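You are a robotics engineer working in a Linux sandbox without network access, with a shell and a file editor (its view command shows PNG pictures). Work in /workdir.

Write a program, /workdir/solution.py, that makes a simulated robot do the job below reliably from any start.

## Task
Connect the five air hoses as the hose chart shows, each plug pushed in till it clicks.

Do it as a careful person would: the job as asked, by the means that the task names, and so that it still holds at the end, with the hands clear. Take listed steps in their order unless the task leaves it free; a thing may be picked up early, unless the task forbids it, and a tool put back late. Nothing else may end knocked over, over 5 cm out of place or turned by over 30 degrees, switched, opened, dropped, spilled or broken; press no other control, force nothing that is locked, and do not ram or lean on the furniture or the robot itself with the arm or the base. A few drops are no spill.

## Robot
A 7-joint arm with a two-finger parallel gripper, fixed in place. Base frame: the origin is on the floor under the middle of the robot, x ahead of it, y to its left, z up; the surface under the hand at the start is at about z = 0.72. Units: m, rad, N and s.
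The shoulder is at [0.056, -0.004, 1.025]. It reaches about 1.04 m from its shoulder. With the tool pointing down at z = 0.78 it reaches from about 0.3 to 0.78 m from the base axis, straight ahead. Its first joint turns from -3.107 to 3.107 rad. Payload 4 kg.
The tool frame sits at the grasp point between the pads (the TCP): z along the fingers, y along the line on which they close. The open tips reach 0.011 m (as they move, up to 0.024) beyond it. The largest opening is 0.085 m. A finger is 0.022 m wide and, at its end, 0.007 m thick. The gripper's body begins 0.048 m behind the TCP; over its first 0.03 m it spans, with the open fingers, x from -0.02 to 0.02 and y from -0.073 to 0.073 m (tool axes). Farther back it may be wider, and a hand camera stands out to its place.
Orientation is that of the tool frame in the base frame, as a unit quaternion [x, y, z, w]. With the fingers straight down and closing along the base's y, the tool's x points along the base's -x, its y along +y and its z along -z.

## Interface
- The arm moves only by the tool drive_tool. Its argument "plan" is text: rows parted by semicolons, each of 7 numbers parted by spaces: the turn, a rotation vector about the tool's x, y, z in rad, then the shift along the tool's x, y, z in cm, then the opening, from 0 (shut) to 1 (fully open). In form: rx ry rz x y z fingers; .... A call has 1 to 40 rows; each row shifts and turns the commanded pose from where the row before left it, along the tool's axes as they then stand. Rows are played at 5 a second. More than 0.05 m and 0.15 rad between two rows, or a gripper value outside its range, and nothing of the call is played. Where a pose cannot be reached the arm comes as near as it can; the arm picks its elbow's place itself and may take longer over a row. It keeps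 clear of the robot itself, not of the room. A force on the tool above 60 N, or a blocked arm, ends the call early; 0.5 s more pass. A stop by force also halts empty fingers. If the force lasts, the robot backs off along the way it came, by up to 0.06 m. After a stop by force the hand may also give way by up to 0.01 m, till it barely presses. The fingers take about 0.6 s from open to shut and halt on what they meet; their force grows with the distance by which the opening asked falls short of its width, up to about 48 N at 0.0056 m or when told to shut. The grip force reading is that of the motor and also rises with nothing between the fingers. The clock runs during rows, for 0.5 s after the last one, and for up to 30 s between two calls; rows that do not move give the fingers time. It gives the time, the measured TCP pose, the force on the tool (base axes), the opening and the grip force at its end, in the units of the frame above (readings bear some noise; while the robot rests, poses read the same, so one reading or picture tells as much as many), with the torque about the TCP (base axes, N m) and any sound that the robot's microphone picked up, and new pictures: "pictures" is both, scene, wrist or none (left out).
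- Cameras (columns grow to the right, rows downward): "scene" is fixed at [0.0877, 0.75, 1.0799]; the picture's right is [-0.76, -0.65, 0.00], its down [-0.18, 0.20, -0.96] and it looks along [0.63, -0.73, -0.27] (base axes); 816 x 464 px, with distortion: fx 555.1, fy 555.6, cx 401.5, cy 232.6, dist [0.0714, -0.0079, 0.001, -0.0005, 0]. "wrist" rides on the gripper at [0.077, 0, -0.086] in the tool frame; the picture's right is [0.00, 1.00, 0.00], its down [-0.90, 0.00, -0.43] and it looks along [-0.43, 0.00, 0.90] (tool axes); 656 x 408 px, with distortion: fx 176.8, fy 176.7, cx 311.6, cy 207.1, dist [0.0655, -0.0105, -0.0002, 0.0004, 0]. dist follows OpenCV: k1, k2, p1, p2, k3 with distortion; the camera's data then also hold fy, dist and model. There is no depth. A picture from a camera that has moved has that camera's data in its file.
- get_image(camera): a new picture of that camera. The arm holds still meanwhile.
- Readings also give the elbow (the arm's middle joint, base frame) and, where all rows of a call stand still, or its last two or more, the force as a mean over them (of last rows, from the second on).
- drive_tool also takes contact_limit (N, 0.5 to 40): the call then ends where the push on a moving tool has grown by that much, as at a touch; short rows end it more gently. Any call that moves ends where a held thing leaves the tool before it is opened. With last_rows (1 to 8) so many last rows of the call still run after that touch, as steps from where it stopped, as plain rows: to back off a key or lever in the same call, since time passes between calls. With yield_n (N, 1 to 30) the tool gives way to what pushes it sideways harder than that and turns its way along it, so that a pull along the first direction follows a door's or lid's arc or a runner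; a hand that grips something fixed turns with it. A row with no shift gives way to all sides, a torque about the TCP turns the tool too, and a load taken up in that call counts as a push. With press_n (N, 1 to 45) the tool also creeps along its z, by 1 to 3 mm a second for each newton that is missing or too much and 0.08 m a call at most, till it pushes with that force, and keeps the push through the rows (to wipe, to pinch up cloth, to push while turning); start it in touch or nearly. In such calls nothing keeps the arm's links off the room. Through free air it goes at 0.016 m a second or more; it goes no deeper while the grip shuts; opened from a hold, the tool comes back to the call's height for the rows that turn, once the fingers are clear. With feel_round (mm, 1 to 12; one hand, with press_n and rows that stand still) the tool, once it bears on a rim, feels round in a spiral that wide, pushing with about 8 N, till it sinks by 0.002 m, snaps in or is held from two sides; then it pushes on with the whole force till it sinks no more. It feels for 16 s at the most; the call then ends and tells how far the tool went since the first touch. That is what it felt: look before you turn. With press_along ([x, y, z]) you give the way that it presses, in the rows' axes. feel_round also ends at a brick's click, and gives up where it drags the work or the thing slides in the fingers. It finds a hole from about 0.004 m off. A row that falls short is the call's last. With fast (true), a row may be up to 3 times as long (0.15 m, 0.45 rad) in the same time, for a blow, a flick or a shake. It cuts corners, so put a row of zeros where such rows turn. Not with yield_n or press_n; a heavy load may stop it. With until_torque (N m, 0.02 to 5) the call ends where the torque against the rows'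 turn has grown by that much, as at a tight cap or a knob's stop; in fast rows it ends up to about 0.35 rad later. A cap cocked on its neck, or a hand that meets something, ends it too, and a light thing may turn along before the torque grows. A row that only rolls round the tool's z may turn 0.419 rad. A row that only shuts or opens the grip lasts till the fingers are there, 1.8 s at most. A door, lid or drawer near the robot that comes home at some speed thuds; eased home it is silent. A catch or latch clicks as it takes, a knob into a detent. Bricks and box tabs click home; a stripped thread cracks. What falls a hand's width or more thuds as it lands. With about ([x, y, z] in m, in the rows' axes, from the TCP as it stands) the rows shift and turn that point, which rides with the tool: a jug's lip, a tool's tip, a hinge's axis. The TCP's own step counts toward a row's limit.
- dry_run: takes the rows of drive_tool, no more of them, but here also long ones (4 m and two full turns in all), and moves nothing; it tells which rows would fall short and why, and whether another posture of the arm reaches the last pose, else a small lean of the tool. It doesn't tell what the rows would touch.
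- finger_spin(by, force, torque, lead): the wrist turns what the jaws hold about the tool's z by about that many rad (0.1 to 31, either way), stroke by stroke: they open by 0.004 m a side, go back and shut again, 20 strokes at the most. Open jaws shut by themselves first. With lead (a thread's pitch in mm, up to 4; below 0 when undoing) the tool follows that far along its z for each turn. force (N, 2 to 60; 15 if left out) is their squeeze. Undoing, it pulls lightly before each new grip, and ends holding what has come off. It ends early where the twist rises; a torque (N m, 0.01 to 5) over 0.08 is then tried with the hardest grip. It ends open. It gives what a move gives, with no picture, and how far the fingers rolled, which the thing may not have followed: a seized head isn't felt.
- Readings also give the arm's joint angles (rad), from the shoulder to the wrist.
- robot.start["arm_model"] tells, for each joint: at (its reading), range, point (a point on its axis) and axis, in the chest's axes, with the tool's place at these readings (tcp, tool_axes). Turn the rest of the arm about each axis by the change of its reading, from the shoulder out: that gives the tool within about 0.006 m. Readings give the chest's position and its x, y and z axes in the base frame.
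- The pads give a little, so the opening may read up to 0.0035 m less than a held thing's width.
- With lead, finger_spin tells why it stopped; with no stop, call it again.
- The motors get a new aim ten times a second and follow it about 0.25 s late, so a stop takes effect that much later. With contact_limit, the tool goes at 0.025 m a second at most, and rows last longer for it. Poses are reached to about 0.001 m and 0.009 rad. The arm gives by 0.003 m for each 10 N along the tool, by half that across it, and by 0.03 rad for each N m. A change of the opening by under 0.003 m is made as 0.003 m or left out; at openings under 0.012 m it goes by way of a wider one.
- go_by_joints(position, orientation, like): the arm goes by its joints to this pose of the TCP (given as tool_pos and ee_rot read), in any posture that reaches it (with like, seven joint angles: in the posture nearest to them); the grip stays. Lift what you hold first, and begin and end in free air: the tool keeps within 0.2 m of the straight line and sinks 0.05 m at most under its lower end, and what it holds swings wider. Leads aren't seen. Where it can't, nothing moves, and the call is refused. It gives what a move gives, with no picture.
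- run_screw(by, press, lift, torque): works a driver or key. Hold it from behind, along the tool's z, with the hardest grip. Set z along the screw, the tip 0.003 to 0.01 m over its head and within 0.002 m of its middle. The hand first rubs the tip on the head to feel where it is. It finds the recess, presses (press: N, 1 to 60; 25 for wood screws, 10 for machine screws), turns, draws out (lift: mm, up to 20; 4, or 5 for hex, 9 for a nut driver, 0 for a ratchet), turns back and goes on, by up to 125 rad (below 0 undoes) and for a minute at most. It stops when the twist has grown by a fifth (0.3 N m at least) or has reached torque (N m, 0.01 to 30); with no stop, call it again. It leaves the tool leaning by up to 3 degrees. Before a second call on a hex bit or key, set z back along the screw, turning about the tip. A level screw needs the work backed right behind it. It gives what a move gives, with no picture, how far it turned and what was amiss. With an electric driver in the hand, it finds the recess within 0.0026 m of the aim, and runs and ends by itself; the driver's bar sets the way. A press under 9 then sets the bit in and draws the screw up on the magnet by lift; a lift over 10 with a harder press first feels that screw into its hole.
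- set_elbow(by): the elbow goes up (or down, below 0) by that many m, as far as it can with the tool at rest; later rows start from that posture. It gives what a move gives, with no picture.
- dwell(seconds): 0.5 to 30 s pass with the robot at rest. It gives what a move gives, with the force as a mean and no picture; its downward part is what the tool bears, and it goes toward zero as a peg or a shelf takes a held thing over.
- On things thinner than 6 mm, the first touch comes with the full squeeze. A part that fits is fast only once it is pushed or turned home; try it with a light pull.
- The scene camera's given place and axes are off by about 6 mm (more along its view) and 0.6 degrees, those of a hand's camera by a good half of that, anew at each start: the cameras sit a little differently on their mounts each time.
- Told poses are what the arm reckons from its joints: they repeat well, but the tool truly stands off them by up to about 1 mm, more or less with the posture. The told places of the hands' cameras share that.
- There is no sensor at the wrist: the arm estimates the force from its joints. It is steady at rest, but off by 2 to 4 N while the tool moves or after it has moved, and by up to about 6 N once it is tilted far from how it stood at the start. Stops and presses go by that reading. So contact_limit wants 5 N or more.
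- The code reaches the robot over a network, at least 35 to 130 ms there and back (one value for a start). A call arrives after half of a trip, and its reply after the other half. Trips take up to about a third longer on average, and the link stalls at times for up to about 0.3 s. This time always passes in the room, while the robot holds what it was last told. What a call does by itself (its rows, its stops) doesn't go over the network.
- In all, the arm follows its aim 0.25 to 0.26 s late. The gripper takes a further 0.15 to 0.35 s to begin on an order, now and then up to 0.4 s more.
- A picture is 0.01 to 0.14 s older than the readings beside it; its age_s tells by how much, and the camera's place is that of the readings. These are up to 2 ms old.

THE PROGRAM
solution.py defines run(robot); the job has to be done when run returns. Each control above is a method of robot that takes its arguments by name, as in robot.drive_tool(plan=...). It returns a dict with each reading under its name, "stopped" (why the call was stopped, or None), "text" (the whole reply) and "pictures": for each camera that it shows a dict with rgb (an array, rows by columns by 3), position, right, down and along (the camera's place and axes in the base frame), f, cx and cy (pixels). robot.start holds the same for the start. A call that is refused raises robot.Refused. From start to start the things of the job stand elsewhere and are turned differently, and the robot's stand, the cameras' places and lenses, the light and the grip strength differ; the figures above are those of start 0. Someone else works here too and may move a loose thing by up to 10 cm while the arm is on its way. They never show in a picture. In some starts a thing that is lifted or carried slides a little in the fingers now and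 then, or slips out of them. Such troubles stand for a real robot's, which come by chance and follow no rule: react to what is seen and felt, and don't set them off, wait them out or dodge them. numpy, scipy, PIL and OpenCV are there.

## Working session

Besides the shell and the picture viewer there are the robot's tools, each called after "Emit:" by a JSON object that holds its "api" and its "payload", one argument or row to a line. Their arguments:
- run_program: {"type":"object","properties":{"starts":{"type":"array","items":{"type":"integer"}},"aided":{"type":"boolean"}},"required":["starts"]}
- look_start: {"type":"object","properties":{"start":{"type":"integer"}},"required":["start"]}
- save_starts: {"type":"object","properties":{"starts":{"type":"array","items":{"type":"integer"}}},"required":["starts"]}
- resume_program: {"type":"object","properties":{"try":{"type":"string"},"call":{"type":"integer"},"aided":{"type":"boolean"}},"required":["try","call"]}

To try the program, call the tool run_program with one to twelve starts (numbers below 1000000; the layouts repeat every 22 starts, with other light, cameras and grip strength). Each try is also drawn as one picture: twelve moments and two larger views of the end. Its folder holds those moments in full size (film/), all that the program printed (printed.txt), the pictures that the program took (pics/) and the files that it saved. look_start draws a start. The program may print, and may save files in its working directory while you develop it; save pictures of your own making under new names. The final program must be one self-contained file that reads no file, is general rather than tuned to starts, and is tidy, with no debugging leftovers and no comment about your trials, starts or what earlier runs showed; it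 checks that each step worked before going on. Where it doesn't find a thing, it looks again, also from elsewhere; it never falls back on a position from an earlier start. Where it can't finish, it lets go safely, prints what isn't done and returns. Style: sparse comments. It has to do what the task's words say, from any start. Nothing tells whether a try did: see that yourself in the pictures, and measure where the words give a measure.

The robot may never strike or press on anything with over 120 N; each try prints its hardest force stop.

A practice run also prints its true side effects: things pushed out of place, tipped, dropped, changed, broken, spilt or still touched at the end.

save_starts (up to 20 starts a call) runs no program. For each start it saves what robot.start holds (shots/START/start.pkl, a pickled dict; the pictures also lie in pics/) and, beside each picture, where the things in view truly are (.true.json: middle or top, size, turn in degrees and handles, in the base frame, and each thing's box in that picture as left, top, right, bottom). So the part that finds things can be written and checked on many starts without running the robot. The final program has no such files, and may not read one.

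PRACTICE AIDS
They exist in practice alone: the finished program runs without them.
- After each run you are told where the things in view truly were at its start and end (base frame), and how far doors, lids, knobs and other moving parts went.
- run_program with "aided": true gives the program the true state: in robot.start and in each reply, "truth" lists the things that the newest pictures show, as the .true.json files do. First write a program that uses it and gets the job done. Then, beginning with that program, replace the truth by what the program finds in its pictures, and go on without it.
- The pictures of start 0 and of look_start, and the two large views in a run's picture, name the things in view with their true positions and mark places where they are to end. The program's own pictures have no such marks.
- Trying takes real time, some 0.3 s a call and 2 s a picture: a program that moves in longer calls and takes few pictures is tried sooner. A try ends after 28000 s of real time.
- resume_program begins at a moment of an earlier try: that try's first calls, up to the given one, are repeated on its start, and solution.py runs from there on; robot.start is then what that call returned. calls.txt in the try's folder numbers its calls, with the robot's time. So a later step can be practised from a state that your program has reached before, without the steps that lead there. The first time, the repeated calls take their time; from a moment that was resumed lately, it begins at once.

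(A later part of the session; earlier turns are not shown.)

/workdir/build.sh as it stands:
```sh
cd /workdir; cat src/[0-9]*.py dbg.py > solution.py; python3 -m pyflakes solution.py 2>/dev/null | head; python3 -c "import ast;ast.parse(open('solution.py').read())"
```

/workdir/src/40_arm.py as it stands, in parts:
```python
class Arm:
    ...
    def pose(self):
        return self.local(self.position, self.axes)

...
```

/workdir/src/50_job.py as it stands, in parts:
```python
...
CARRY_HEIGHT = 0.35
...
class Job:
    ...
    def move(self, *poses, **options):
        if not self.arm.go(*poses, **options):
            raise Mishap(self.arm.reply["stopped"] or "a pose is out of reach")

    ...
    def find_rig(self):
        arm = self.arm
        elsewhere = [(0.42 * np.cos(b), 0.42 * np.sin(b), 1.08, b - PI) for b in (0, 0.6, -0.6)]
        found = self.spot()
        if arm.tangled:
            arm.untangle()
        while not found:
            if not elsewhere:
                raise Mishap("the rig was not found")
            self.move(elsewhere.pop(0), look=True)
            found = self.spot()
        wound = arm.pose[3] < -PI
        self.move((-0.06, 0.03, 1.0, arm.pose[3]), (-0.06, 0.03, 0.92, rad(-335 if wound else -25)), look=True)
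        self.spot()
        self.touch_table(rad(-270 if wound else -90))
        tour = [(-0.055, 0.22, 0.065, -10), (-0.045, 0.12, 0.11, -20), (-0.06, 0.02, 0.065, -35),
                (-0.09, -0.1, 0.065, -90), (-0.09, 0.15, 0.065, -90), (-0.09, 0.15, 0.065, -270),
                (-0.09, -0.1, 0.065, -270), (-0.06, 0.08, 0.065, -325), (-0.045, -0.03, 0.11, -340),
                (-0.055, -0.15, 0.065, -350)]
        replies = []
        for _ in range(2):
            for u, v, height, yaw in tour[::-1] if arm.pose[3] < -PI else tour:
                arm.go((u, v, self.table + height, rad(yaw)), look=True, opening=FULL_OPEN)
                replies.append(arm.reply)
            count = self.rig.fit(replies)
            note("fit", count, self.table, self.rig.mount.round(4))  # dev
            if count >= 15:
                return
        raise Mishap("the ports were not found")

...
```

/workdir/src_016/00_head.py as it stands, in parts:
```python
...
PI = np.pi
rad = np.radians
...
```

View /workdir/v/a.png

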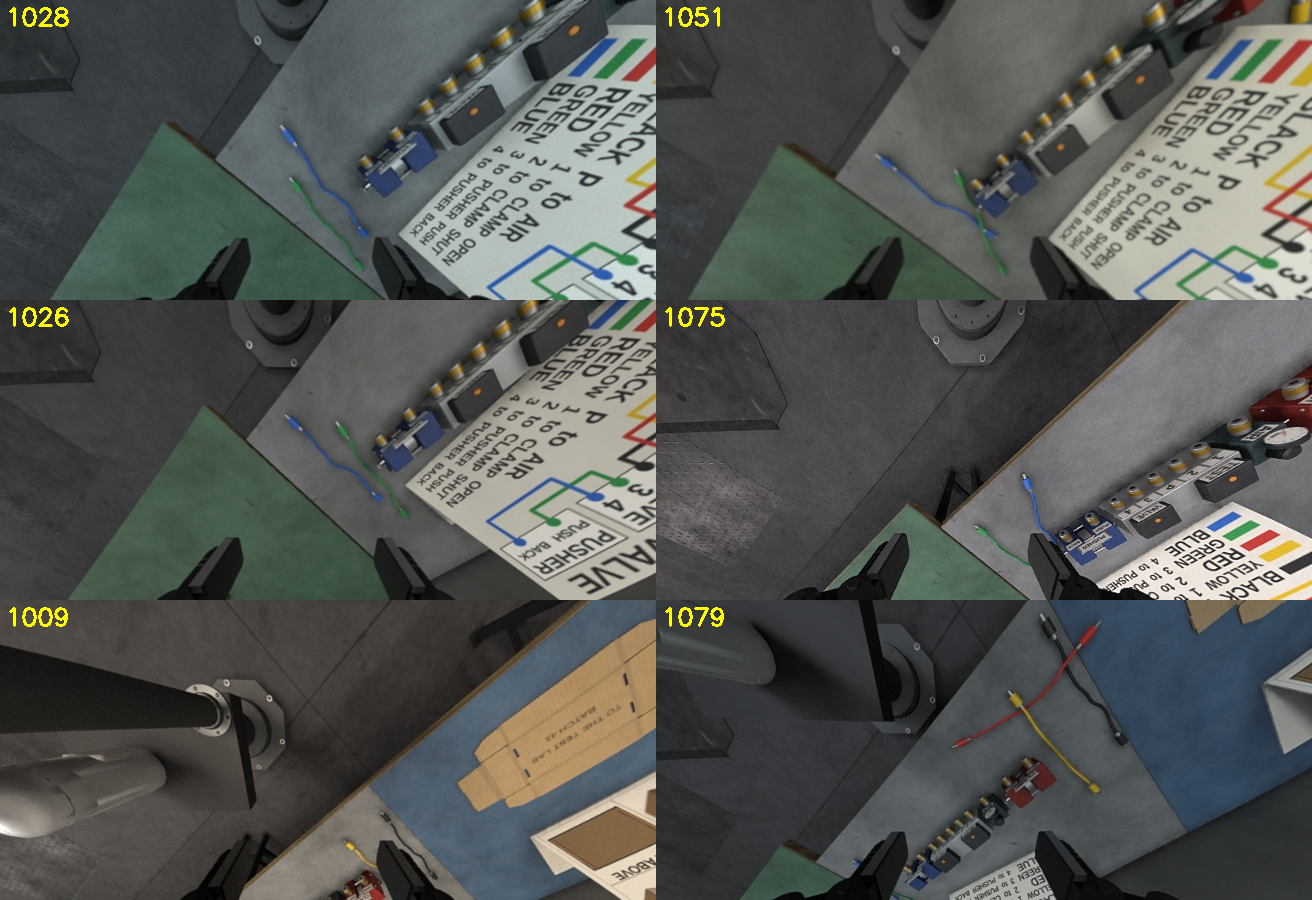

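```bash
cd /workdir; python3 - <<'E'
def sub(f,a,b):
    s=open(f).read(); assert s.count(a)==1,(f,a,s.count(a)); open(f,'w').write(s.replace(a,b))
J='src/50_job.py'
sub(J,'''        elsewhere = [(0.42 * np.cos(b), 0.42 * np.sin(b), 1.08, b - PI) for b in (0, 0.6, -0.6)]
''','''        high = self.table + CARRY_HEIGHT
        elsewhere = [(0.42 * np.cos(b), 0.42 * np.sin(b), high, b - PI) for b in (0, 0.6, -0.6, 1.2, -1.2)]
''')
sub(J,'''            self.move(elsewhere.pop(0), look=True)
''','''            self.move((*arm.pose[:2], high, arm.pose[3]), elsewhere.pop(0), look=True)
''')
sub(J,'''        self.move((-0.06, 0.03, 1.0, arm.pose[3]), (-0.06, 0.03, 0.92, rad(-335 if wound else -25)), look=True)
''','''        self.move((-0.06, 0.03, high - 0.04, arm.pose[3]), (-0.06, 0.03, self.table + 0.2, rad(-335 if wound else -25)), look=True)
''')
E
sh build.sh
```

```text
(no output)
```

Emit:
{"api": "run_program", "payload": {
  "starts": [1028,1051,1026,1075,1065,1079,1001,1056,1037,1041]
}}

```text
start 1028: the program ran to its end; ended at 731 s after 292 calls; force stops 0; side effects: none; picture: runs/027_start1028/film.png
truly, at the start (base frame, m): black air hose middle [0.074, 0.595, 0.724]; black hose plug middle [-0.019, 0.492, 0.727], turned -42.0 degrees; black hose plug middle [0.166, 0.698, 0.727], turned 138.0 degrees; yellow air hose middle [0.259, 0.599, 0.724]; yellow hose plug middle [0.143, 0.506, 0.727], turned -51.0 degrees; red air hose middle [0.168, 0.633, 0.724]; red hose plug middle [0.063, 0.529, 0.727], turned -45.0 degrees; red hose plug middle [0.273, 0.738, 0.727], turned 135.0 degrees; green air hose middle [0.694, 0.122, 0.724]; green hose plug middle [0.581, 0.042, 0.727], turned -55.0 degrees; green hose plug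 middle [0.807, 0.201, 0.727], turned 125.0 degrees; blue air hose middle [0.593, 0.116, 0.724]; blue hose plug middle [0.482, 0.032, 0.727], turned -53.0 degrees; blue hose plug middle [0.702, 0.201, 0.727], turned 127.0 degrees; hose chart middle [0.576, 0.475, 0.853], turned -30.0 degrees
truly, at the end (base frame, m): black air hose middle [0.277, 0.289, 0.763]; black hose plug middle [0.286, 0.382, 0.76], turned 136.0 degrees; black hose plug middle [0.375, 0.293, 0.76], turned 135.0 degrees; yellow air hose middle [0.21, 0.366, 0.752]; yellow hose plug middle [0.192, 0.474, 0.76], turned 136.0 degrees; yellow hose plug middle [0.324, 0.344, 0.76], turned 134.0 degrees; red air hose middle [0.238, 0.327, 0.757]; red hose plug middle [0.235, 0.433, 0.76], turned 136.0 degrees; red hose plug middle [0.349, 0.319, 0.76], turned 134.0 degrees; green air hose middle [0.372, 0.188, 0.756]; green hose plug middle [0.463, 0.204, 0.76], turned 135.0 degrees; green hose plug middle [0.4, 0.267, 0.76], turned 135.0 degrees; blue air hose middle [0.412, 0.152, 0.756]; blue hose plug middle [0.508, 0.159, 0.76], turned 134.0 degrees; blue hose plug middle [0.426, 0.242, 0.76], turned 134.0 degrees; hose chart middle [0.576, 0.475, 0.853], turned -30.0 degrees
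truly, parts that move: card tray right inner wall turns from 90 (shut) to 0 (open) degrees: 0 at the start, 0 to 0 on the way, 0 at the end; card tray right wall top turns from 90 (shut) to 0 (open) degrees: 0 at the start, 0 to 0 on the way, 0 at the end; card tray right front ear turns from 90 (shut) to 0 (open) degrees: 0 at the start, 0 to 0 on the way, 0 at the end

start 1051: the program ran to its end; ended at 770 s after 314 calls; force stops 0; side effects: none; picture: runs/027_start1051/film.png
truly, at the start (base frame, m): black air hose middle [0.218, 0.604, 0.726]; yellow air hose middle [0.165, 0.547, 0.726]; yellow hose plug middle [0.045, 0.46, 0.727], turned -51.0 degrees; yellow hose plug middle [0.291, 0.626, 0.728], turned 122.0 degrees; red air hose middle [0.115, 0.584, 0.724]; red hose plug middle [0.001, 0.489, 0.727], turned -50.0 degrees; red hose plug middle [0.229, 0.68, 0.727], turned 130.0 degrees; green air hose middle [0.652, 0.195, 0.732]; green hose plug middle [0.525, 0.14, 0.727], turned 110.0 degrees; green hose plug middle [0.779, 0.251, 0.727], turned -62.0 degrees; blue air hose middle [0.581, 0.101, 0.724]; blue hose plug middle [0.491, -0.004, 0.727], turned -42.0 degrees; blue hose plug middle [0.663, 0.212, 0.727], turned 144.0 degrees; hose chart middle [0.535, 0.538, 0.853], turned -27.0 degrees
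truly, at the end (base frame, m): black air hose middle [0.276, 0.288, 0.763]; black hose plug middle [0.285, 0.381, 0.76], turned 136.0 degrees; black hose plug middle [0.375, 0.293, 0.76], turned 135.0 degrees; yellow air hose middle [0.21, 0.365, 0.755]; yellow hose plug middle [0.193, 0.475, 0.76], turned 136.0 degrees; yellow hose plug middle [0.324, 0.344, 0.76], turned 135.0 degrees; red air hose middle [0.239, 0.325, 0.755]; red hose plug middle [0.235, 0.432, 0.76], turned 136.0 degrees; red hose plug middle [0.349, 0.318, 0.76], turned 134.0 degrees; green air hose middle [0.373, 0.189, 0.757]; green hose plug middle [0.462, 0.204, 0.76], turned -45.0 degrees; green hose plug middle [0.4, 0.268, 0.76], turned 136.0 degrees; blue air hose middle [0.411, 0.152, 0.76]; blue hose plug middle [0.508, 0.159, 0.76], turned 134.0 degrees; blue hose plug middle [0.426, 0.242, 0.76], turned 136.0 degrees; hose chart middle [0.535, 0.538, 0.853], turned -27.0 degrees
truly, parts that move: card tray right inner wall turns from 90 (shut) to 0 (open) degrees: 0 at the start, 0 to 0 on the way, 0 at the end; card tray right wall top turns from 90 (shut) to 0 (open) degrees: 0 at the start, 0 to 0 on the way, 0 at the end; card tray right outer wall turns from 90 (shut) to 0 (open) degrees: 0 at the start, 0 to 0 on the way, 0 at the end; card tray right front ear turns from 90 (shut) to 0 (open) degrees: 0 at the start, 0 to 0 on the way, 0 at the end
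48   INSERT from behind red SHUT True False

start 1026: the program ran to its end; ended at 755 s after 297 calls; force stops 0; side effects: none; picture: runs/027_start1026/film.png
truly, at the start (base frame, m): black air hose middle [0.069, 0.741, 0.724]; black hose plug middle [-0.033, 0.647, 0.727], turned -47.0 degrees; black hose plug middle [0.169, 0.836, 0.727], turned 133.0 degrees; yellow air hose middle [0.174, 0.685, 0.724]; yellow hose plug middle [0.081, 0.569, 0.727], turned -39.0 degrees; red air hose middle [0.11, 0.704, 0.724]; red hose plug middle [0.007, 0.598, 0.727], turned -44.0 degrees; red hose plug middle [0.214, 0.811, 0.727], turned 136.0 degrees; green air hose middle [0.576, 0.296, 0.724]; green hose plug middle [0.472, 0.204, 0.727], turned -49.0 degrees; green hose plug middle [0.68, 0.388, 0.727], turned 131.0 degrees; blue air hose middle [0.546, 0.204, 0.724]; blue hose plug middle [0.457, 0.097, 0.727], turned -40.0 degrees; blue hose plug middle [0.633, 0.311, 0.727], turned 140.0 degrees
truly, at the end (base frame, m): black air hose middle [0.241, 0.394, 0.763]; black hose plug middle [0.25, 0.487, 0.76], turned 136.0 degrees; black hose plug middle [0.339, 0.399, 0.76], turned 135.0 degrees; yellow air hose middle [0.175, 0.472, 0.752]; yellow hose plug middle [0.157, 0.581, 0.76], turned 136.0 degrees; yellow hose plug middle [0.288, 0.45, 0.76], turned 134.0 degrees; red air hose middle [0.203, 0.434, 0.758]; red hose plug middle [0.2, 0.539, 0.76], turned 136.0 degrees; red hose plug middle [0.314, 0.425, 0.76], turned 134.0 degrees; green air hose middle [0.335, 0.298, 0.752]; green hose plug middle [0.427, 0.31, 0.76], turned 134.0 degrees; green hose plug middle [0.364, 0.373, 0.76], turned 133.0 degrees; blue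 air hose middle [0.377, 0.258, 0.761]; blue hose plug middle [0.473, 0.265, 0.76], turned 134.0 degrees; blue hose plug middle [0.391, 0.348, 0.76], turned 135.0 degrees; hose chart middle [0.493, 0.578, 0.853], turned -37.0 degrees
truly, parts that move: card tray right inner wall turns from 90 (shut) to 0 (open) degrees: 0 at the start, 0 to 0 on the way, 0 at the end; card tray right wall top turns from 90 (shut) to 0 (open) degrees: 0 at the start, 0 to 0 on the way, 0 at the end

start 1075: the program ran to its end; ended at 723 s after 291 calls; force stops 0; side effects: none; picture: runs/027_start1075/film.png
truly, at the start (base frame, m): black air hose middle [0.294, 0.662, 0.724]; black hose plug middle [0.189, 0.572, 0.727], turned -49.0 degrees; black hose plug middle [0.397, 0.754, 0.727], turned 131.0 degrees; yellow air hose middle [0.382, 0.592, 0.724]; yellow hose plug middle [0.281, 0.483, 0.727], turned -43.0 degrees; yellow hose plug middle [0.484, 0.7, 0.727], turned 137.0 degrees; red air hose middle [0.421, 0.687, 0.724]; red hose plug middle [0.318, 0.58, 0.727], turned -44.0 degrees; red hose plug middle [0.524, 0.795, 0.727], turned 136.0 degrees; green air hose middle [0.802, 0.12, 0.724]; green hose plug middle [0.708, 0.019, 0.727], turned -43.0 degrees; green hose plug middle [0.896, 0.222, 0.727], turned 137.0 degrees; blue air hose middle [0.704, 0.18, 0.724]; blue hose plug middle [0.581, 0.115, 0.727], turned -62.0 degrees; blue hose plug middle [0.825, 0.246, 0.727], turned 118.0 degrees
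truly, at the end (base frame, m): black air hose middle [0.452, 0.326, 0.762]; black hose plug middle [0.551, 0.328, 0.76], turned 134.0 degrees; black hose plug middle [0.462, 0.417, 0.76], turned 136.0 degrees; yellow air hose middle [0.387, 0.401, 0.751]; yellow hose plug middle [0.37, 0.51, 0.76], turned 136.0 degrees; yellow hose plug middle [0.501, 0.379, 0.76], turned 134.0 degrees; red air hose middle [0.415, 0.364, 0.756]; red hose plug middle [0.526, 0.354, 0.76], turned 134.0 degrees; red hose plug middle [0.412, 0.468, 0.76], turned 136.0 degrees; green air hose middle [0.55, 0.223, 0.756]; green hose plug middle [0.64, 0.24, 0.76], turned 135.0 degrees; green hose plug middle [0.577, 0.303, 0.76], turned 135.0 degrees; blue air hose middle [0.589, 0.187, 0.757]; blue hose plug middle [0.684, 0.194, 0.76], turned 134.0 degrees; blue hose plug middle [0.603, 0.277, 0.76], turned 134.0 degrees
truly, parts that move: card tray right inner wall turns from 90 (shut) to 0 (open) degrees: 0 at the start, 0 to 0 on the way, 0 at the end

start 1065: the program ran to its end; ended at 764 s after 301 calls; force stops 0; side effects: none; picture: runs/027_start1065/film.png
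truly, at the start (base frame, m): black air hose middle [0.136, 0.596, 0.724]; black hose plug middle [0.035, 0.501, 0.727], turned -46.0 degrees; yellow air hose middle [0.243, 0.517, 0.724]; yellow hose plug middle [0.128, 0.424, 0.727], turned -52.0 degrees; yellow hose plug middle [0.359, 0.61, 0.727], turned 129.0 degrees; red air hose middle [0.223, 0.575, 0.724]; red hose plug middle [0.102, 0.489, 0.727], turned -55.0 degrees; red hose plug middle [0.345, 0.66, 0.727], turned 125.0 degrees; green air hose middle [0.784, 0.167, 0.724]; green hose plug middle [0.711, 0.048, 0.727], turned -31.0 degrees; green hose plug middle [0.855, 0.285, 0.727], turned 149.0 degrees; blue air hose middle [0.645, 0.175, 0.724]; blue hose plug middle [0.522, 0.111, 0.727], turned -62.0 degrees; blue hose plug middle [0.767, 0.241, 0.727], turned 118.0 degrees
truly, at the end (base frame, m): black air hose middle [0.347, 0.291, 0.762]; black hose plug middle [0.446, 0.293, 0.76], turned 134.0 degrees; black hose plug middle [0.357, 0.382, 0.76], turned 135.0 degrees; yellow air hose middle [0.28, 0.366, 0.752]; yellow hose plug middle [0.264, 0.475, 0.76], turned 137.0 degrees; yellow hose plug middle [0.394, 0.343, 0.76], turned 133.0 degrees; red air hose middle [0.308, 0.33, 0.757]; red hose plug middle [0.306, 0.433, 0.76], turned 136.0 degrees; red hose plug middle [0.42, 0.319, 0.76], turned 134.0 degrees; green air hose middle [0.444, 0.188, 0.757]; green hose plug middle [0.534, 0.205, 0.76], turned 135.0 degrees; green hose plug middle [0.471, 0.267, 0.76], turned 136.0 degrees; blue air hose middle [0.483, 0.151, 0.756]; blue hose plug middle [0.579, 0.159, 0.76], turned 134.0 degrees; blue hose plug middle [0.496, 0.241, 0.76], turned 134.0 degrees; hose chart middle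 [0.613, 0.495, 0.853], turned -44.0 degrees
truly, parts that move: card tray right inner wall turns from 90 (shut) to 0 (open) degrees: 0 at the start, 0 to 0 on the way, 0 at the end; card tray right wall top turns from 90 (shut) to 0 (open) degrees: 0 at the start, 0 to 0 on the way, 0 at the end; card tray right front ear turns from 90 (shut) to 0 (open) degrees: 0 at the start, 0 to 0 on the way, 0 at the end

start 1079: the program ran to its end; ended at 755 s after 298 calls; force stops 0; side effects: none; picture: runs/027_start1079/film.png
truly, at the start (base frame, m): black air hose middle [0.113, 0.637, 0.724]; black hose plug middle [0.016, 0.538, 0.727], turned -44.0 degrees; black hose plug middle [0.206, 0.739, 0.727], turned 137.0 degrees; yellow air hose middle [0.225, 0.601, 0.73]; yellow hose plug middle [0.122, 0.494, 0.728], turned -59.0 degrees; yellow hose plug middle [0.32, 0.716, 0.728], turned 146.0 degrees; red air hose middle [0.134, 0.507, 0.727]; red hose plug middle [0.206, 0.379, 0.728], turned -162.0 degrees; red hose plug middle [0.031, 0.611, 0.728], turned 47.0 degrees; green air hose middle [0.735, 0.177, 0.724]; green hose plug middle [0.643, 0.073, 0.727], turned -42.0 degrees; green hose plug middle [0.826, 0.281, 0.727], turned 139.0 degrees; blue air hose middle [0.69, 0.117, 0.729]; blue hose plug middle [0.57, 0.047, 0.727], turned 122.0 degrees; blue hose plug middle [0.81, 0.186, 0.727], turned -62.0 degrees
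truly, at the end (base frame, m): black air hose middle [0.311, 0.324, 0.763]; black hose plug middle [0.321, 0.417, 0.76], turned 136.0 degrees; black hose plug middle [0.409, 0.328, 0.76], turned 135.0 degrees; yellow air hose middle [0.246, 0.399, 0.754]; yellow hose plug middle [0.228, 0.51, 0.76], turned 137.0 degrees; yellow hose plug middle [0.359, 0.379, 0.76], turned 134.0 degrees; red air hose middle [0.274, 0.362, 0.757]; red hose plug middle [0.385, 0.354, 0.76], turned 134.0 degrees; red hose plug middle [0.271, 0.468, 0.76], turned 137.0 degrees; green air hose middle [0.408, 0.222, 0.761]; green hose plug middle [0.498, 0.239, 0.76], turned 135.0 degrees; green hose plug middle [0.435, 0.302, 0.76], turned 135.0 degrees; blue air hose middle [0.451, 0.182, 0.76]; blue hose plug middle [0.543, 0.194, 0.76], turned -47.0 degrees; blue hose plug middle [0.461, 0.277, 0.76], turned -45.0 degrees
truly, parts that move: card tray right inner wall turns from 90 (shut) to 0 (open) degrees: 0 at the start, 0 to 0 on the way, 0 at the end

start 1001: the program ran to its end; ended at 737 s after 291 calls; force stops 0; side effects: none; picture: runs/027_start1001/film.png
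truly, at the start (base frame, m): black air hose middle [0.196, 0.591, 0.724]; black hose plug middle [0.128, 0.47, 0.727], turned -29.0 degrees; black hose plug middle [0.261, 0.713, 0.727], turned 153.0 degrees; yellow air hose middle [0.248, 0.522, 0.724]; yellow hose plug middle [0.13, 0.431, 0.727], turned -52.0 degrees; yellow hose plug middle [0.366, 0.613, 0.727], turned 128.0 degrees; red air hose middle [0.233, 0.635, 0.729]; red hose plug middle [0.093, 0.585, 0.727], turned 111.0 degrees; red hose plug middle [0.37, 0.692, 0.728], turned -73.0 degrees; green air hose middle [0.702, 0.042, 0.724]; green hose plug middle [0.602, -0.053, 0.727], turned -49.0 degrees; green hose plug middle [0.793, 0.146, 0.727], turned 141.0 degrees; blue air hose middle [0.707, 0.159, 0.724]; blue hose plug middle [0.591, 0.084, 0.727], turned -61.0 degrees; blue hose plug middle [0.81, 0.25, 0.727], turned 135.0 degrees
truly, at the end (base frame, m): black air hose middle [0.347, 0.289, 0.757]; black hose plug middle [0.446, 0.293, 0.76], turned 135.0 degrees; black hose plug middle [0.357, 0.381, 0.76], turned 136.0 degrees; yellow air hose middle [0.281, 0.365, 0.76]; yellow hose plug middle [0.264, 0.475, 0.76], turned 136.0 degrees; yellow hose plug middle [0.395, 0.344, 0.76], turned 135.0 degrees; red air hose middle [0.31, 0.326, 0.756]; red hose plug middle [0.306, 0.433, 0.76], turned -47.0 degrees; red hose plug middle [0.419, 0.318, 0.76], turned 133.0 degrees; green air hose middle [0.443, 0.187, 0.757]; green hose plug middle [0.533, 0.204, 0.76], turned 135.0 degrees; green hose plug middle [0.471, 0.267, 0.76], turned 136.0 degrees; blue air hose middle [0.483, 0.152, 0.757]; blue hose plug middle [0.579, 0.159, 0.76], turned 134.0 degrees; blue hose plug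 middle [0.497, 0.242, 0.76], turned 134.0 degrees; hose chart middle [0.632, 0.47, 0.853], turned -41.0 degrees
truly, parts that move: card tray right inner wall turns from 90 (shut) to 0 (open) degrees: 0 at the start, 0 to 0 on the way, 0 at the end

start 1056: the program ran to its end; ended at 826 s after 334 calls; force stops 0; side effects: none; picture: runs/027_start1056/film.png
truly, at the start (base frame, m): black air hose middle [0.699, 0.413, 0.724]; black hose plug middle [0.561, 0.422, 0.727], turned -93.0 degrees; black hose plug middle [0.837, 0.407, 0.727], turned 87.0 degrees; yellow air hose middle [0.715, 0.296, 0.724]; yellow hose plug middle [0.57, 0.265, 0.727], turned -79.0 degrees; yellow hose plug middle [0.861, 0.324, 0.727], turned 101.0 degrees; red air hose middle [0.646, 0.358, 0.724]; red hose plug middle [0.497, 0.352, 0.727], turned -88.0 degrees; red hose plug middle [0.794, 0.365, 0.727], turned 92.0 degrees; green air hose middle [0.746, -0.281, 0.724]; green hose plug middle [0.613, -0.243, 0.727], turned -106.0 degrees; green hose plug middle [0.88, -0.319, 0.727], turned 74.0 degrees; blue air hose middle [0.614, -0.312, 0.726]; blue hose plug middle [0.49, -0.373, 0.728], turned -65.0 degrees; blue hose plug middle [0.736, -0.246, 0.728], turned 119.0 degrees
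truly, at the end (base frame, m): black air hose middle [0.55, 0.059, 0.765]; black hose plug middle [0.622, 0.118, 0.76], turned 91.0 degrees; black hose plug middle [0.621, -0.008, 0.76], turned 89.0 degrees; yellow air hose middle [0.557, 0.161, 0.752]; yellow hose plug middle [0.622, 0.25, 0.76], turned 91.0 degrees; yellow hose plug middle [0.622, 0.065, 0.76], turned 88.0 degrees; red air hose middle [0.549, 0.111, 0.759]; red hose plug middle [0.622, 0.189, 0.76], turned 92.0 degrees; red hose plug middle [0.622, 0.028, 0.76], turned 90.0 degrees; green air hose middle [0.548, -0.078, 0.756]; green hose plug middle [0.621, -0.133, 0.76], turned 91.0 degrees; green hose plug middle [0.622, -0.044, 0.76], turned 89.0 degrees; blue air hose middle [0.548, -0.139, 0.765]; blue hose plug middle [0.622, -0.197, 0.76], turned -91.0 degrees; blue hose plug middle [0.622, -0.08, 0.76], turned -90.0 degrees; hose chart middle [0.902, 0.034, 0.853], turned -97.0 degrees
truly, parts that move: card tray right inner wall turns from 90 (shut) to 0 (open) degrees: 0 at the start, 0 to 0 on the way, 0 at the end
117   MISHAP red stopped in row 5: the held thing left the tool; the commanded pose is

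start 1037: the program ran to its end; ended at 700 s after 285 calls; force stops 0; side effects: none; picture: runs/027_start1037/film.png
truly, at the start (base frame, m): black air hose middle [0.249, 0.735, 0.727]; black hose plug middle [0.127, 0.67, 0.728], turned -63.0 degrees; black hose plug middle [0.37, 0.803, 0.728], turned 119.0 degrees; yellow air hose middle [0.245, 0.732, 0.724]; yellow hose plug middle [0.179, 0.6, 0.727], turned -30.0 degrees; yellow hose plug middle [0.305, 0.868, 0.727], turned 158.0 degrees; red air hose middle [0.164, 0.724, 0.724]; red hose plug middle [0.097, 0.592, 0.727], turned -30.0 degrees; red hose plug middle [0.217, 0.863, 0.727], turned 162.0 degrees; green air hose middle [0.739, 0.291, 0.724]; green hose plug middle [0.672, 0.17, 0.727], turned -29.0 degrees; green hose plug middle [0.806, 0.413, 0.727], turned 152.0 degrees; blue air hose middle [0.69, 0.23, 0.727]; blue hose plug middle [0.572, 0.158, 0.728], turned -55.0 degrees; blue hose plug middle [0.816, 0.288, 0.728], turned 111.0 degrees
truly, at the end (base frame, m): black air hose middle [0.319, 0.388, 0.76]; black hose plug middle [0.321, 0.487, 0.76], turned -44.0 degrees; black hose plug middle [0.41, 0.399, 0.76], turned -46.0 degrees; yellow air hose middle [0.245, 0.471, 0.755]; yellow hose plug middle [0.227, 0.58, 0.76], turned 136.0 degrees; yellow hose plug middle [0.359, 0.45, 0.76], turned 134.0 degrees; red air hose middle [0.274, 0.433, 0.764]; red hose plug middle [0.271, 0.539, 0.76], turned 136.0 degrees; red hose plug middle [0.384, 0.424, 0.76], turned 134.0 degrees; green air hose middle [0.408, 0.294, 0.757]; green hose plug middle [0.498, 0.31, 0.76], turned 135.0 degrees; green hose plug middle [0.436, 0.373, 0.76], turned 135.0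 degrees; blue air hose middle [0.447, 0.259, 0.755]; blue hose plug middle [0.543, 0.265, 0.76], turned 134.0 degrees; blue hose plug middle [0.461, 0.348, 0.76], turned 135.0 degrees; hose chart middle [0.534, 0.614, 0.853], turned -38.0 degrees
truly, parts that move: card tray right inner wall turns from 90 (shut) to 0 (open) degrees: 0 at the start, 0 to 0 on the way, 0 at the end

start 1041: the program ran to its end; ended at 720 s after 293 calls; force stops 0; side effects: none; picture: runs/027_start1041/film.png
truly, at the start (base frame, m): black air hose middle [0.112, 0.74, 0.724]; black hose plug middle [0.011, 0.645, 0.727], turned -46.0 degrees; black hose plug middle [0.211, 0.836, 0.727], turned 134.0 degrees; yellow air hose middle [0.154, 0.628, 0.724]; yellow hose plug middle [0.042, 0.531, 0.727], turned -49.0 degrees; yellow hose plug middle [0.266, 0.727, 0.727], turned 132.0 degrees; red air hose middle [0.156, 0.689, 0.724]; red hose plug middle [0.03, 0.61, 0.727], turned -58.0 degrees; red hose plug middle [0.281, 0.768, 0.727], turned 122.0 degrees; green air hose middle [0.617, 0.268, 0.724]; green hose plug middle [0.538, 0.155, 0.727], turned -37.0 degrees; green hose plug middle [0.691, 0.385, 0.727], turned 148.0 degrees; blue air hose middle [0.611, 0.232, 0.729]; blue hose plug middle [0.494, 0.156, 0.728], turned 122.0 degrees; blue hose plug middle [0.729, 0.305, 0.728], turned -58.0 degrees
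truly, at the end (base frame, m): black air hose middle [0.241, 0.395, 0.762]; black hose plug middle [0.251, 0.488, 0.76], turned 136.0 degrees; black hose plug middle [0.34, 0.399, 0.76], turned 134.0 degrees; yellow air hose middle [0.175, 0.472, 0.752]; yellow hose plug middle [0.157, 0.581, 0.76], turned 136.0 degrees; yellow hose plug middle [0.288, 0.45, 0.76], turned 134.0 degrees; red air hose middle [0.203, 0.434, 0.757]; red hose plug middle [0.2, 0.539, 0.76], turned 136.0 degrees; red hose plug middle [0.314, 0.425, 0.76], turned 134.0 degrees; green air hose middle [0.338, 0.292, 0.76]; green hose plug middle [0.427, 0.31, 0.76], turned 135.0 degrees; green hose plug middle [0.365, 0.373, 0.76], turned 135.0 degrees; blue air hose middle [0.381, 0.252, 0.758]; blue hose plug middle [0.473, 0.265, 0.76], turned -46.0 degrees; blue hose plug middle [0.391, 0.348, 0.76], turned -45.0 degrees
truly, parts that move: card tray right inner wall turns from 90 (shut) to 0 (open) degrees: 0 at the start, 0 to 0 on the way, 0 at the end
```

```bash
cd /workdir && cat build.sh && wc -l src/*.py && cat src/00_head.py src/10_cam.py src/15_mask.py src/20_rig.py
```

```text
cd /workdir; cat src/[0-9]*.py dbg.py > solution.py; python3 -m pyflakes solution.py 2>/dev/null | head; python3 -c "import ast;ast.parse(open('solution.py').read())"
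   27 src/00_head.py
   88 src/10_cam.py
   34 src/15_mask.py
  107 src/20_rig.py
  251 src/30_plug.py
  147 src/40_arm.py
  556 src/50_job.py
 1210 total
"""Connects the five air hoses to the test rig as the hose chart shows.

Rig frame: origin under the mouth of port P, u into the ports, v to the left, z up from the floor.
A pose is (u, v, z, yaw, pitch, roll); yaw is the way that a held plug points.
"""
import cv2
import numpy as np
from scipy import ndimage
from scipy.optimize import least_squares, minimize, nnls
from scipy.spatial.transform import Rotation

PI = np.pi
rad = np.radians

PORTS = {"OPEN": 0.258, "SHUT": 0.198, "AIR": 0.126, "1": 0.072, "2": 0.036, "P": 0.0,
         "3": -0.036, "4": -0.072, "PUSH": -0.125, "BACK": -0.189}
CHART = {"black": ("P", "AIR"), "yellow": ("1", "OPEN"), "red": ("2", "SHUT"),
         "green": ("3", "PUSH"), "blue": ("4", "BACK")}
TABLE_Z = 0.72
PORT_HEIGHT = 0.040
FULL_OPEN = 0.085
SHOULDER = np.array([0.06, 0.0, 1.025])
HAND_LENGTH = 0.3095
WRIST_TORQUE = 9.5
NEAREST, FARTHEST = 0.25, 0.715
EDGE = -0.193
GRIP_BEHIND = 0.006


def unit(angle):
    return np.array([np.cos(angle), np.sin(angle), 0.0])


def wrap(angle):
    return (angle + PI) % (2 * PI) - PI


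def turn_z(angle):
    return Rotation.from_euler("z", angle).as_matrix()


def tool_axes(pose):
    yaw, pitch, roll = pose[3:]
    return Rotation.from_euler("ZYX", [yaw, -pitch, roll]).as_matrix() * [-1, 1, -1]


def tip_reach(opening):
    """How far the finger tips stand beyond the TCP."""
    return 0.024 - 0.057 + np.sqrt(0.057 ** 2 - (opening / 2 - 0.006) ** 2)


def sample(image, pixels):
    return ndimage.map_coordinates(image, [pixels[..., 1], pixels[..., 0]], order=1, mode="constant")


class Camera:
    def __init__(self, picture, position, axes):
        self.picture, self.position, self.axes = picture, position, axes
        self.focal = np.array([picture["f"], picture.get("fy", picture["f"])])
        self.centre = np.array([picture["cx"], picture["cy"]])
        self.dist = np.array(picture.get("dist", np.zeros(5)), float)

    @classmethod
    def told(cls, picture):
        axes = np.array([picture["right"], picture["down"], picture["along"]], float).T
        return cls(picture, np.array(picture["position"], float), Rotation.from_matrix(axes).as_matrix())

    def remounted(self, mount):
        return Camera(self.picture, self.position + self.axes @ mount[:3],
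                      self.axes @ Rotation.from_rotvec(mount[3:]).as_matrix())

    def within(self, origin, axes):
        return Camera(self.picture, (self.position - origin) @ axes, axes.T @ self.axes)

    def project(self, points):
        c = (np.asarray(points) - self.position) @ self.axes
        depth = np.maximum(c[..., 2], 1e-6)
        x, y = c[..., 0] / depth, c[..., 1] / depth
        r2 = x * x + y * y
        k1, k2, p1, p2, k3 = self.dist
        r2c = np.minimum(r2, 4.5)
        gain = 1 + r2c * (k1 + r2c * (k2 + r2c * k3))
        bent = np.stack([x * gain + 2 * p1 * x * y + p2 * (r2 + 2 * x * x),
                         y * gain + 2 * p2 * x * y + p1 * (r2 + 2 * y * y)], -1)
        return np.where((r2 < 4.5)[..., None], bent * self.focal + self.centre, -99.0)

    def rays(self, pixels):
        matrix = np.array([[self.focal[0], 0, self.centre[0]], [0, self.focal[1], self.centre[1]], [0, 0, 1]])
        flat = cv2.undistortPoints(np.asarray(pixels, float).reshape(-1, 1, 2), matrix, self.dist)[:, 0]
        return (np.c_[flat, np.ones(len(flat))] @ self.axes.T).reshape(*np.shape(pixels)[:-1], 3)


def white_balanced(rgb):
    image = rgb.astype(np.float32) + 4
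    logs = np.log(image)
    tint = np.stack([logs[..., 0] - logs[..., 1], logs[..., 2] - logs[..., 1]], -1)
    tint = tint[(image.mean(2) > 45) & (image.max(2) < 240)][::7]
    cast = np.zeros(2)
    for reach in (0.25, 0.15, 0.1, 0.07):
        near = tint[np.linalg.norm(tint - cast, axis=1) < reach]
        if len(near) > 100:
            cast = np.median(near, axis=0)
    return image * np.exp([-cast[0], 0, -cast[1]]).astype(np.float32)


def hues(image):
    r, g, b = image[..., 0], image[..., 1], image[..., 2]
    top = image.max(2) + 10
    return {"red": (r - np.maximum(g, b)) / top, "blue": (b - np.maximum(r, g)) / top,
            "yellow": (np.minimum(r, g) - b) / top, "green": (g - np.maximum(r, b)) / top}


def grid(xs, ys, z):
    x, y = np.meshgrid(xs, ys, indexing="ij")
    return np.stack([x, y, np.full_like(x, z)], -1)


LENS_PLACE = np.array([0.0772, 0.0, -0.0862])
LENS_AXES = np.array([[0, -0.9022, -0.4313], [1, 0, 0], [0, -0.4313, 0.9022]])


def hand_camera(reply, mount):
    """The wrist camera in the tool frame."""
    return Camera(reply["pictures"]["wrist"], LENS_PLACE, LENS_AXES).remounted(mount)


def gripper_parts(opening):
    """Points in the tool frame whose hulls hold the parts of the gripper."""
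    gap, tip = opening / 2, tip_reach(min(opening, FULL_OPEN))
    parts = [((0.0115, gap, gap + 0.008, tip), (0.0115, gap, gap + 0.008, tip - 0.04)),
             ((0.012, gap + 0.005, gap + 0.016, tip - 0.012), (0.016, gap + 0.002, gap + 0.026, tip - 0.045)),
             ((0.02, gap - 0.001, gap + 0.036, tip - 0.042), (0.02, min(gap, 0.012), 0.08, -0.075)),
             ((0.02, -0.01, 0.04, -0.05), (0.035, -0.01, 0.04, -0.075))]
    for part in parts:
        for side in (-1, 1):
            ends = np.array([[(x * half, side * y, z) for x in (-1, 0, 1) for y in (inner, outer)]
                             for half, inner, outer, z in part])
            yield np.concatenate([ends[0] + t * (ends[1] - ends[0]) for t in np.linspace(0, 1, 11)])


def finger_free(reply, mount):
    """1 where the wrist picture is not hidden by the gripper."""
    camera = hand_camera(reply, mount)
    free = np.ones(camera.picture["rgb"].shape[:2], np.float32)
    for points in gripper_parts(reply["gripper_width"]):
        pixels = camera.project(points)
        cv2.fillConvexPoly(free, cv2.convexHull(np.round(pixels[pixels[:, 0] != -99]).astype(np.int32)), 0)
    free[330:] = 0
    return free


def spot_rig(camera):
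    """Finds the row of brass sleeves between the red and the blue cylinder: (score, x, y, yaw)."""
    hue = hues(white_balanced(camera.picture["rgb"]))
    cell = 0.003
    xs, ys = np.arange(-0.4, 1.1, cell), np.arange(-1.0, 1.0, cell)
    tops = camera.project(grid(xs, ys, TABLE_Z + 0.06))
    sleeves = camera.project(grid(xs, ys, TABLE_Z + 0.044))
    red = cv2.blur(np.clip(sample(hue["red"], tops) / 0.4, 0, 1), (9, 9))
    blue = cv2.blur(np.clip(sample(hue["blue"], tops) / 0.35, 0, 1), (9, 9))
    brass = cv2.GaussianBlur(np.clip(sample(hue["yellow"], sleeves) / 0.4, 0, 1), (0, 0), 1.2)
    seeds = np.argwhere(red > 0.5)[:4000] * cell + [xs[0], ys[0]]
    vs = np.array(list(PORTS.values()))
    best = (0.0, 0.0, 0.0, 0.0)
    if not len(seeds):
        return best
    for yaw in rad(np.arange(-120, 120, 0.5)):
        u, v = unit(yaw)[:2], unit(yaw + PI / 2)[:2]
        origins = seeds - 0.05 * u - PORTS["SHUT"] * v

        def mean(image, depth, sides):
            points = origins[:, None] + depth * u + sides[:, None] * v
            return sample(image, ((points - [xs[0], ys[0]]) / cell)[..., ::-1]).mean(1)

        score = 3 * (mean(brass, 0.009, vs) - mean(brass, 0.009, (vs[1:] + vs[:-1]) / 2))
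        score += 0.5 * (mean(red, 0.05, vs[:2]) + mean(blue, 0.05, vs[-2:]))
        score[origins @ u < 0] = 0
        k = score.argmax()
        if score[k] > best[0]:
            best = (float(score[k]), *origins[k], yaw)
    return best


def find_bore(camera, guess, reach):
    """Finds a port's dark bore in the plane of the mouths (camera in the rig frame): (point, match)."""
    cell, half = 0.0002, 30
    n = half + int(reach / cell)
    steps = np.arange(-n, n + 1) * cell
    dv, dz = np.meshgrid(steps, steps)
    pixels = camera.project(guess + np.stack([0 * dv, dv, dz], -1)).astype(np.float32)
    grey = camera.picture["rgb"].astype(np.float32).mean(2)
    patch = cv2.remap(np.log(grey + 25), pixels[..., 0], pixels[..., 1], cv2.INTER_CUBIC)
    radius = np.hypot(*np.mgrid[-half:half + 1, -half:half + 1]) * cell
    disc = np.clip((radius - 0.0031) / 0.0012, 0, 1).astype(np.float32)
    match = cv2.matchTemplate(patch, disc, cv2.TM_CCOEFF_NORMED, mask=(radius < 0.006).astype(np.float32))
    match = np.nan_to_num(match, nan=0, posinf=0, neginf=0)
    _, quality, _, (a, b) = cv2.minMaxLoc(match)
    window = patch[b:b + 2 * half + 1, a:a + 2 * half + 1]
    if window[(radius > 0.0045) & (radius < 0.006)].mean() - window[radius < 0.0025].mean() < 0.15:
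        quality = 0.0
    return guess + [0, steps[a + half], steps[b + half]], quality


class Rig:
    def __init__(self, x, y, yaw):
        self.origin, self.yaw = np.array([x, y, 0.0]), yaw
        self.table = TABLE_Z
        self.sides = dict(PORTS)
        self.mount = np.zeros(6)

    @property
    def axes(self):
        return turn_z(self.yaw)

    def port(self, name):
        return np.array([0.0, self.sides[name], self.table + PORT_HEIGHT])

    def camera(self, picture):
        return Camera.told(picture).remounted(self.mount).within(self.origin, self.axes)

    def fit(self, replies):
        """Fits the rig's place and the hand camera's mount to the bores seen. Gives how many fit."""
        nominal = np.array(list(PORTS.values()))
        spread = np.r_[np.full(3, 0.003), np.full(3, 0.006), np.full(len(PORTS), 0.001)]
        state = np.r_[self.origin[:2], self.yaw, self.mount, np.zeros(len(PORTS))]
        pictures = [reply["pictures"]["wrist"] for reply in replies]

        def adopt(x):
            self.origin, self.yaw, self.mount = np.r_[x[:2], 0], x[2], x[3:9]
            self.sides = dict(zip(PORTS, nominal + x[9:]))

        def misfit(x):
            adopt(x)
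            cameras = [self.camera(picture) for picture in pictures]
            errors = [cameras[k].project(self.port(name)) - pixel for k, name, pixel in seen]
            return np.r_[np.ravel(errors), 0.3 * x[3:] / spread]

        for reach in (0.012, 0.005, 0.002):
            seen = []
            for k, reply in enumerate(replies):
                camera, free = self.camera(pictures[k]), finger_free(reply, self.mount)
                for name in PORTS:
                    line = self.port(name) - camera.position
                    distance = np.linalg.norm(line)
                    around = self.port(name) + 0.006 * np.array([[0, 1, 0], [0, -1, 0], [0, 0, 1], [0, 0, -1]])
                    if distance < 0.26 and line[0] > 0.4 * distance and sample(free, camera.project(around)).min() > 0.9:
                        point, quality = find_bore(camera, self.port(name), reach)
                        if quality > 0.75:
                            seen.append((k, name, camera.project(point)))
            if len(seen) < 10:
                return 0
            result = least_squares(misfit, state, loss="cauchy", f_scale=0.5, x_scale=0.001)
            state = result.x
            adopt(state)
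        errors = np.linalg.norm(result.fun[:2 * len(seen)].reshape(-1, 2), axis=1)
        return int((errors < 0.8).sum())
```

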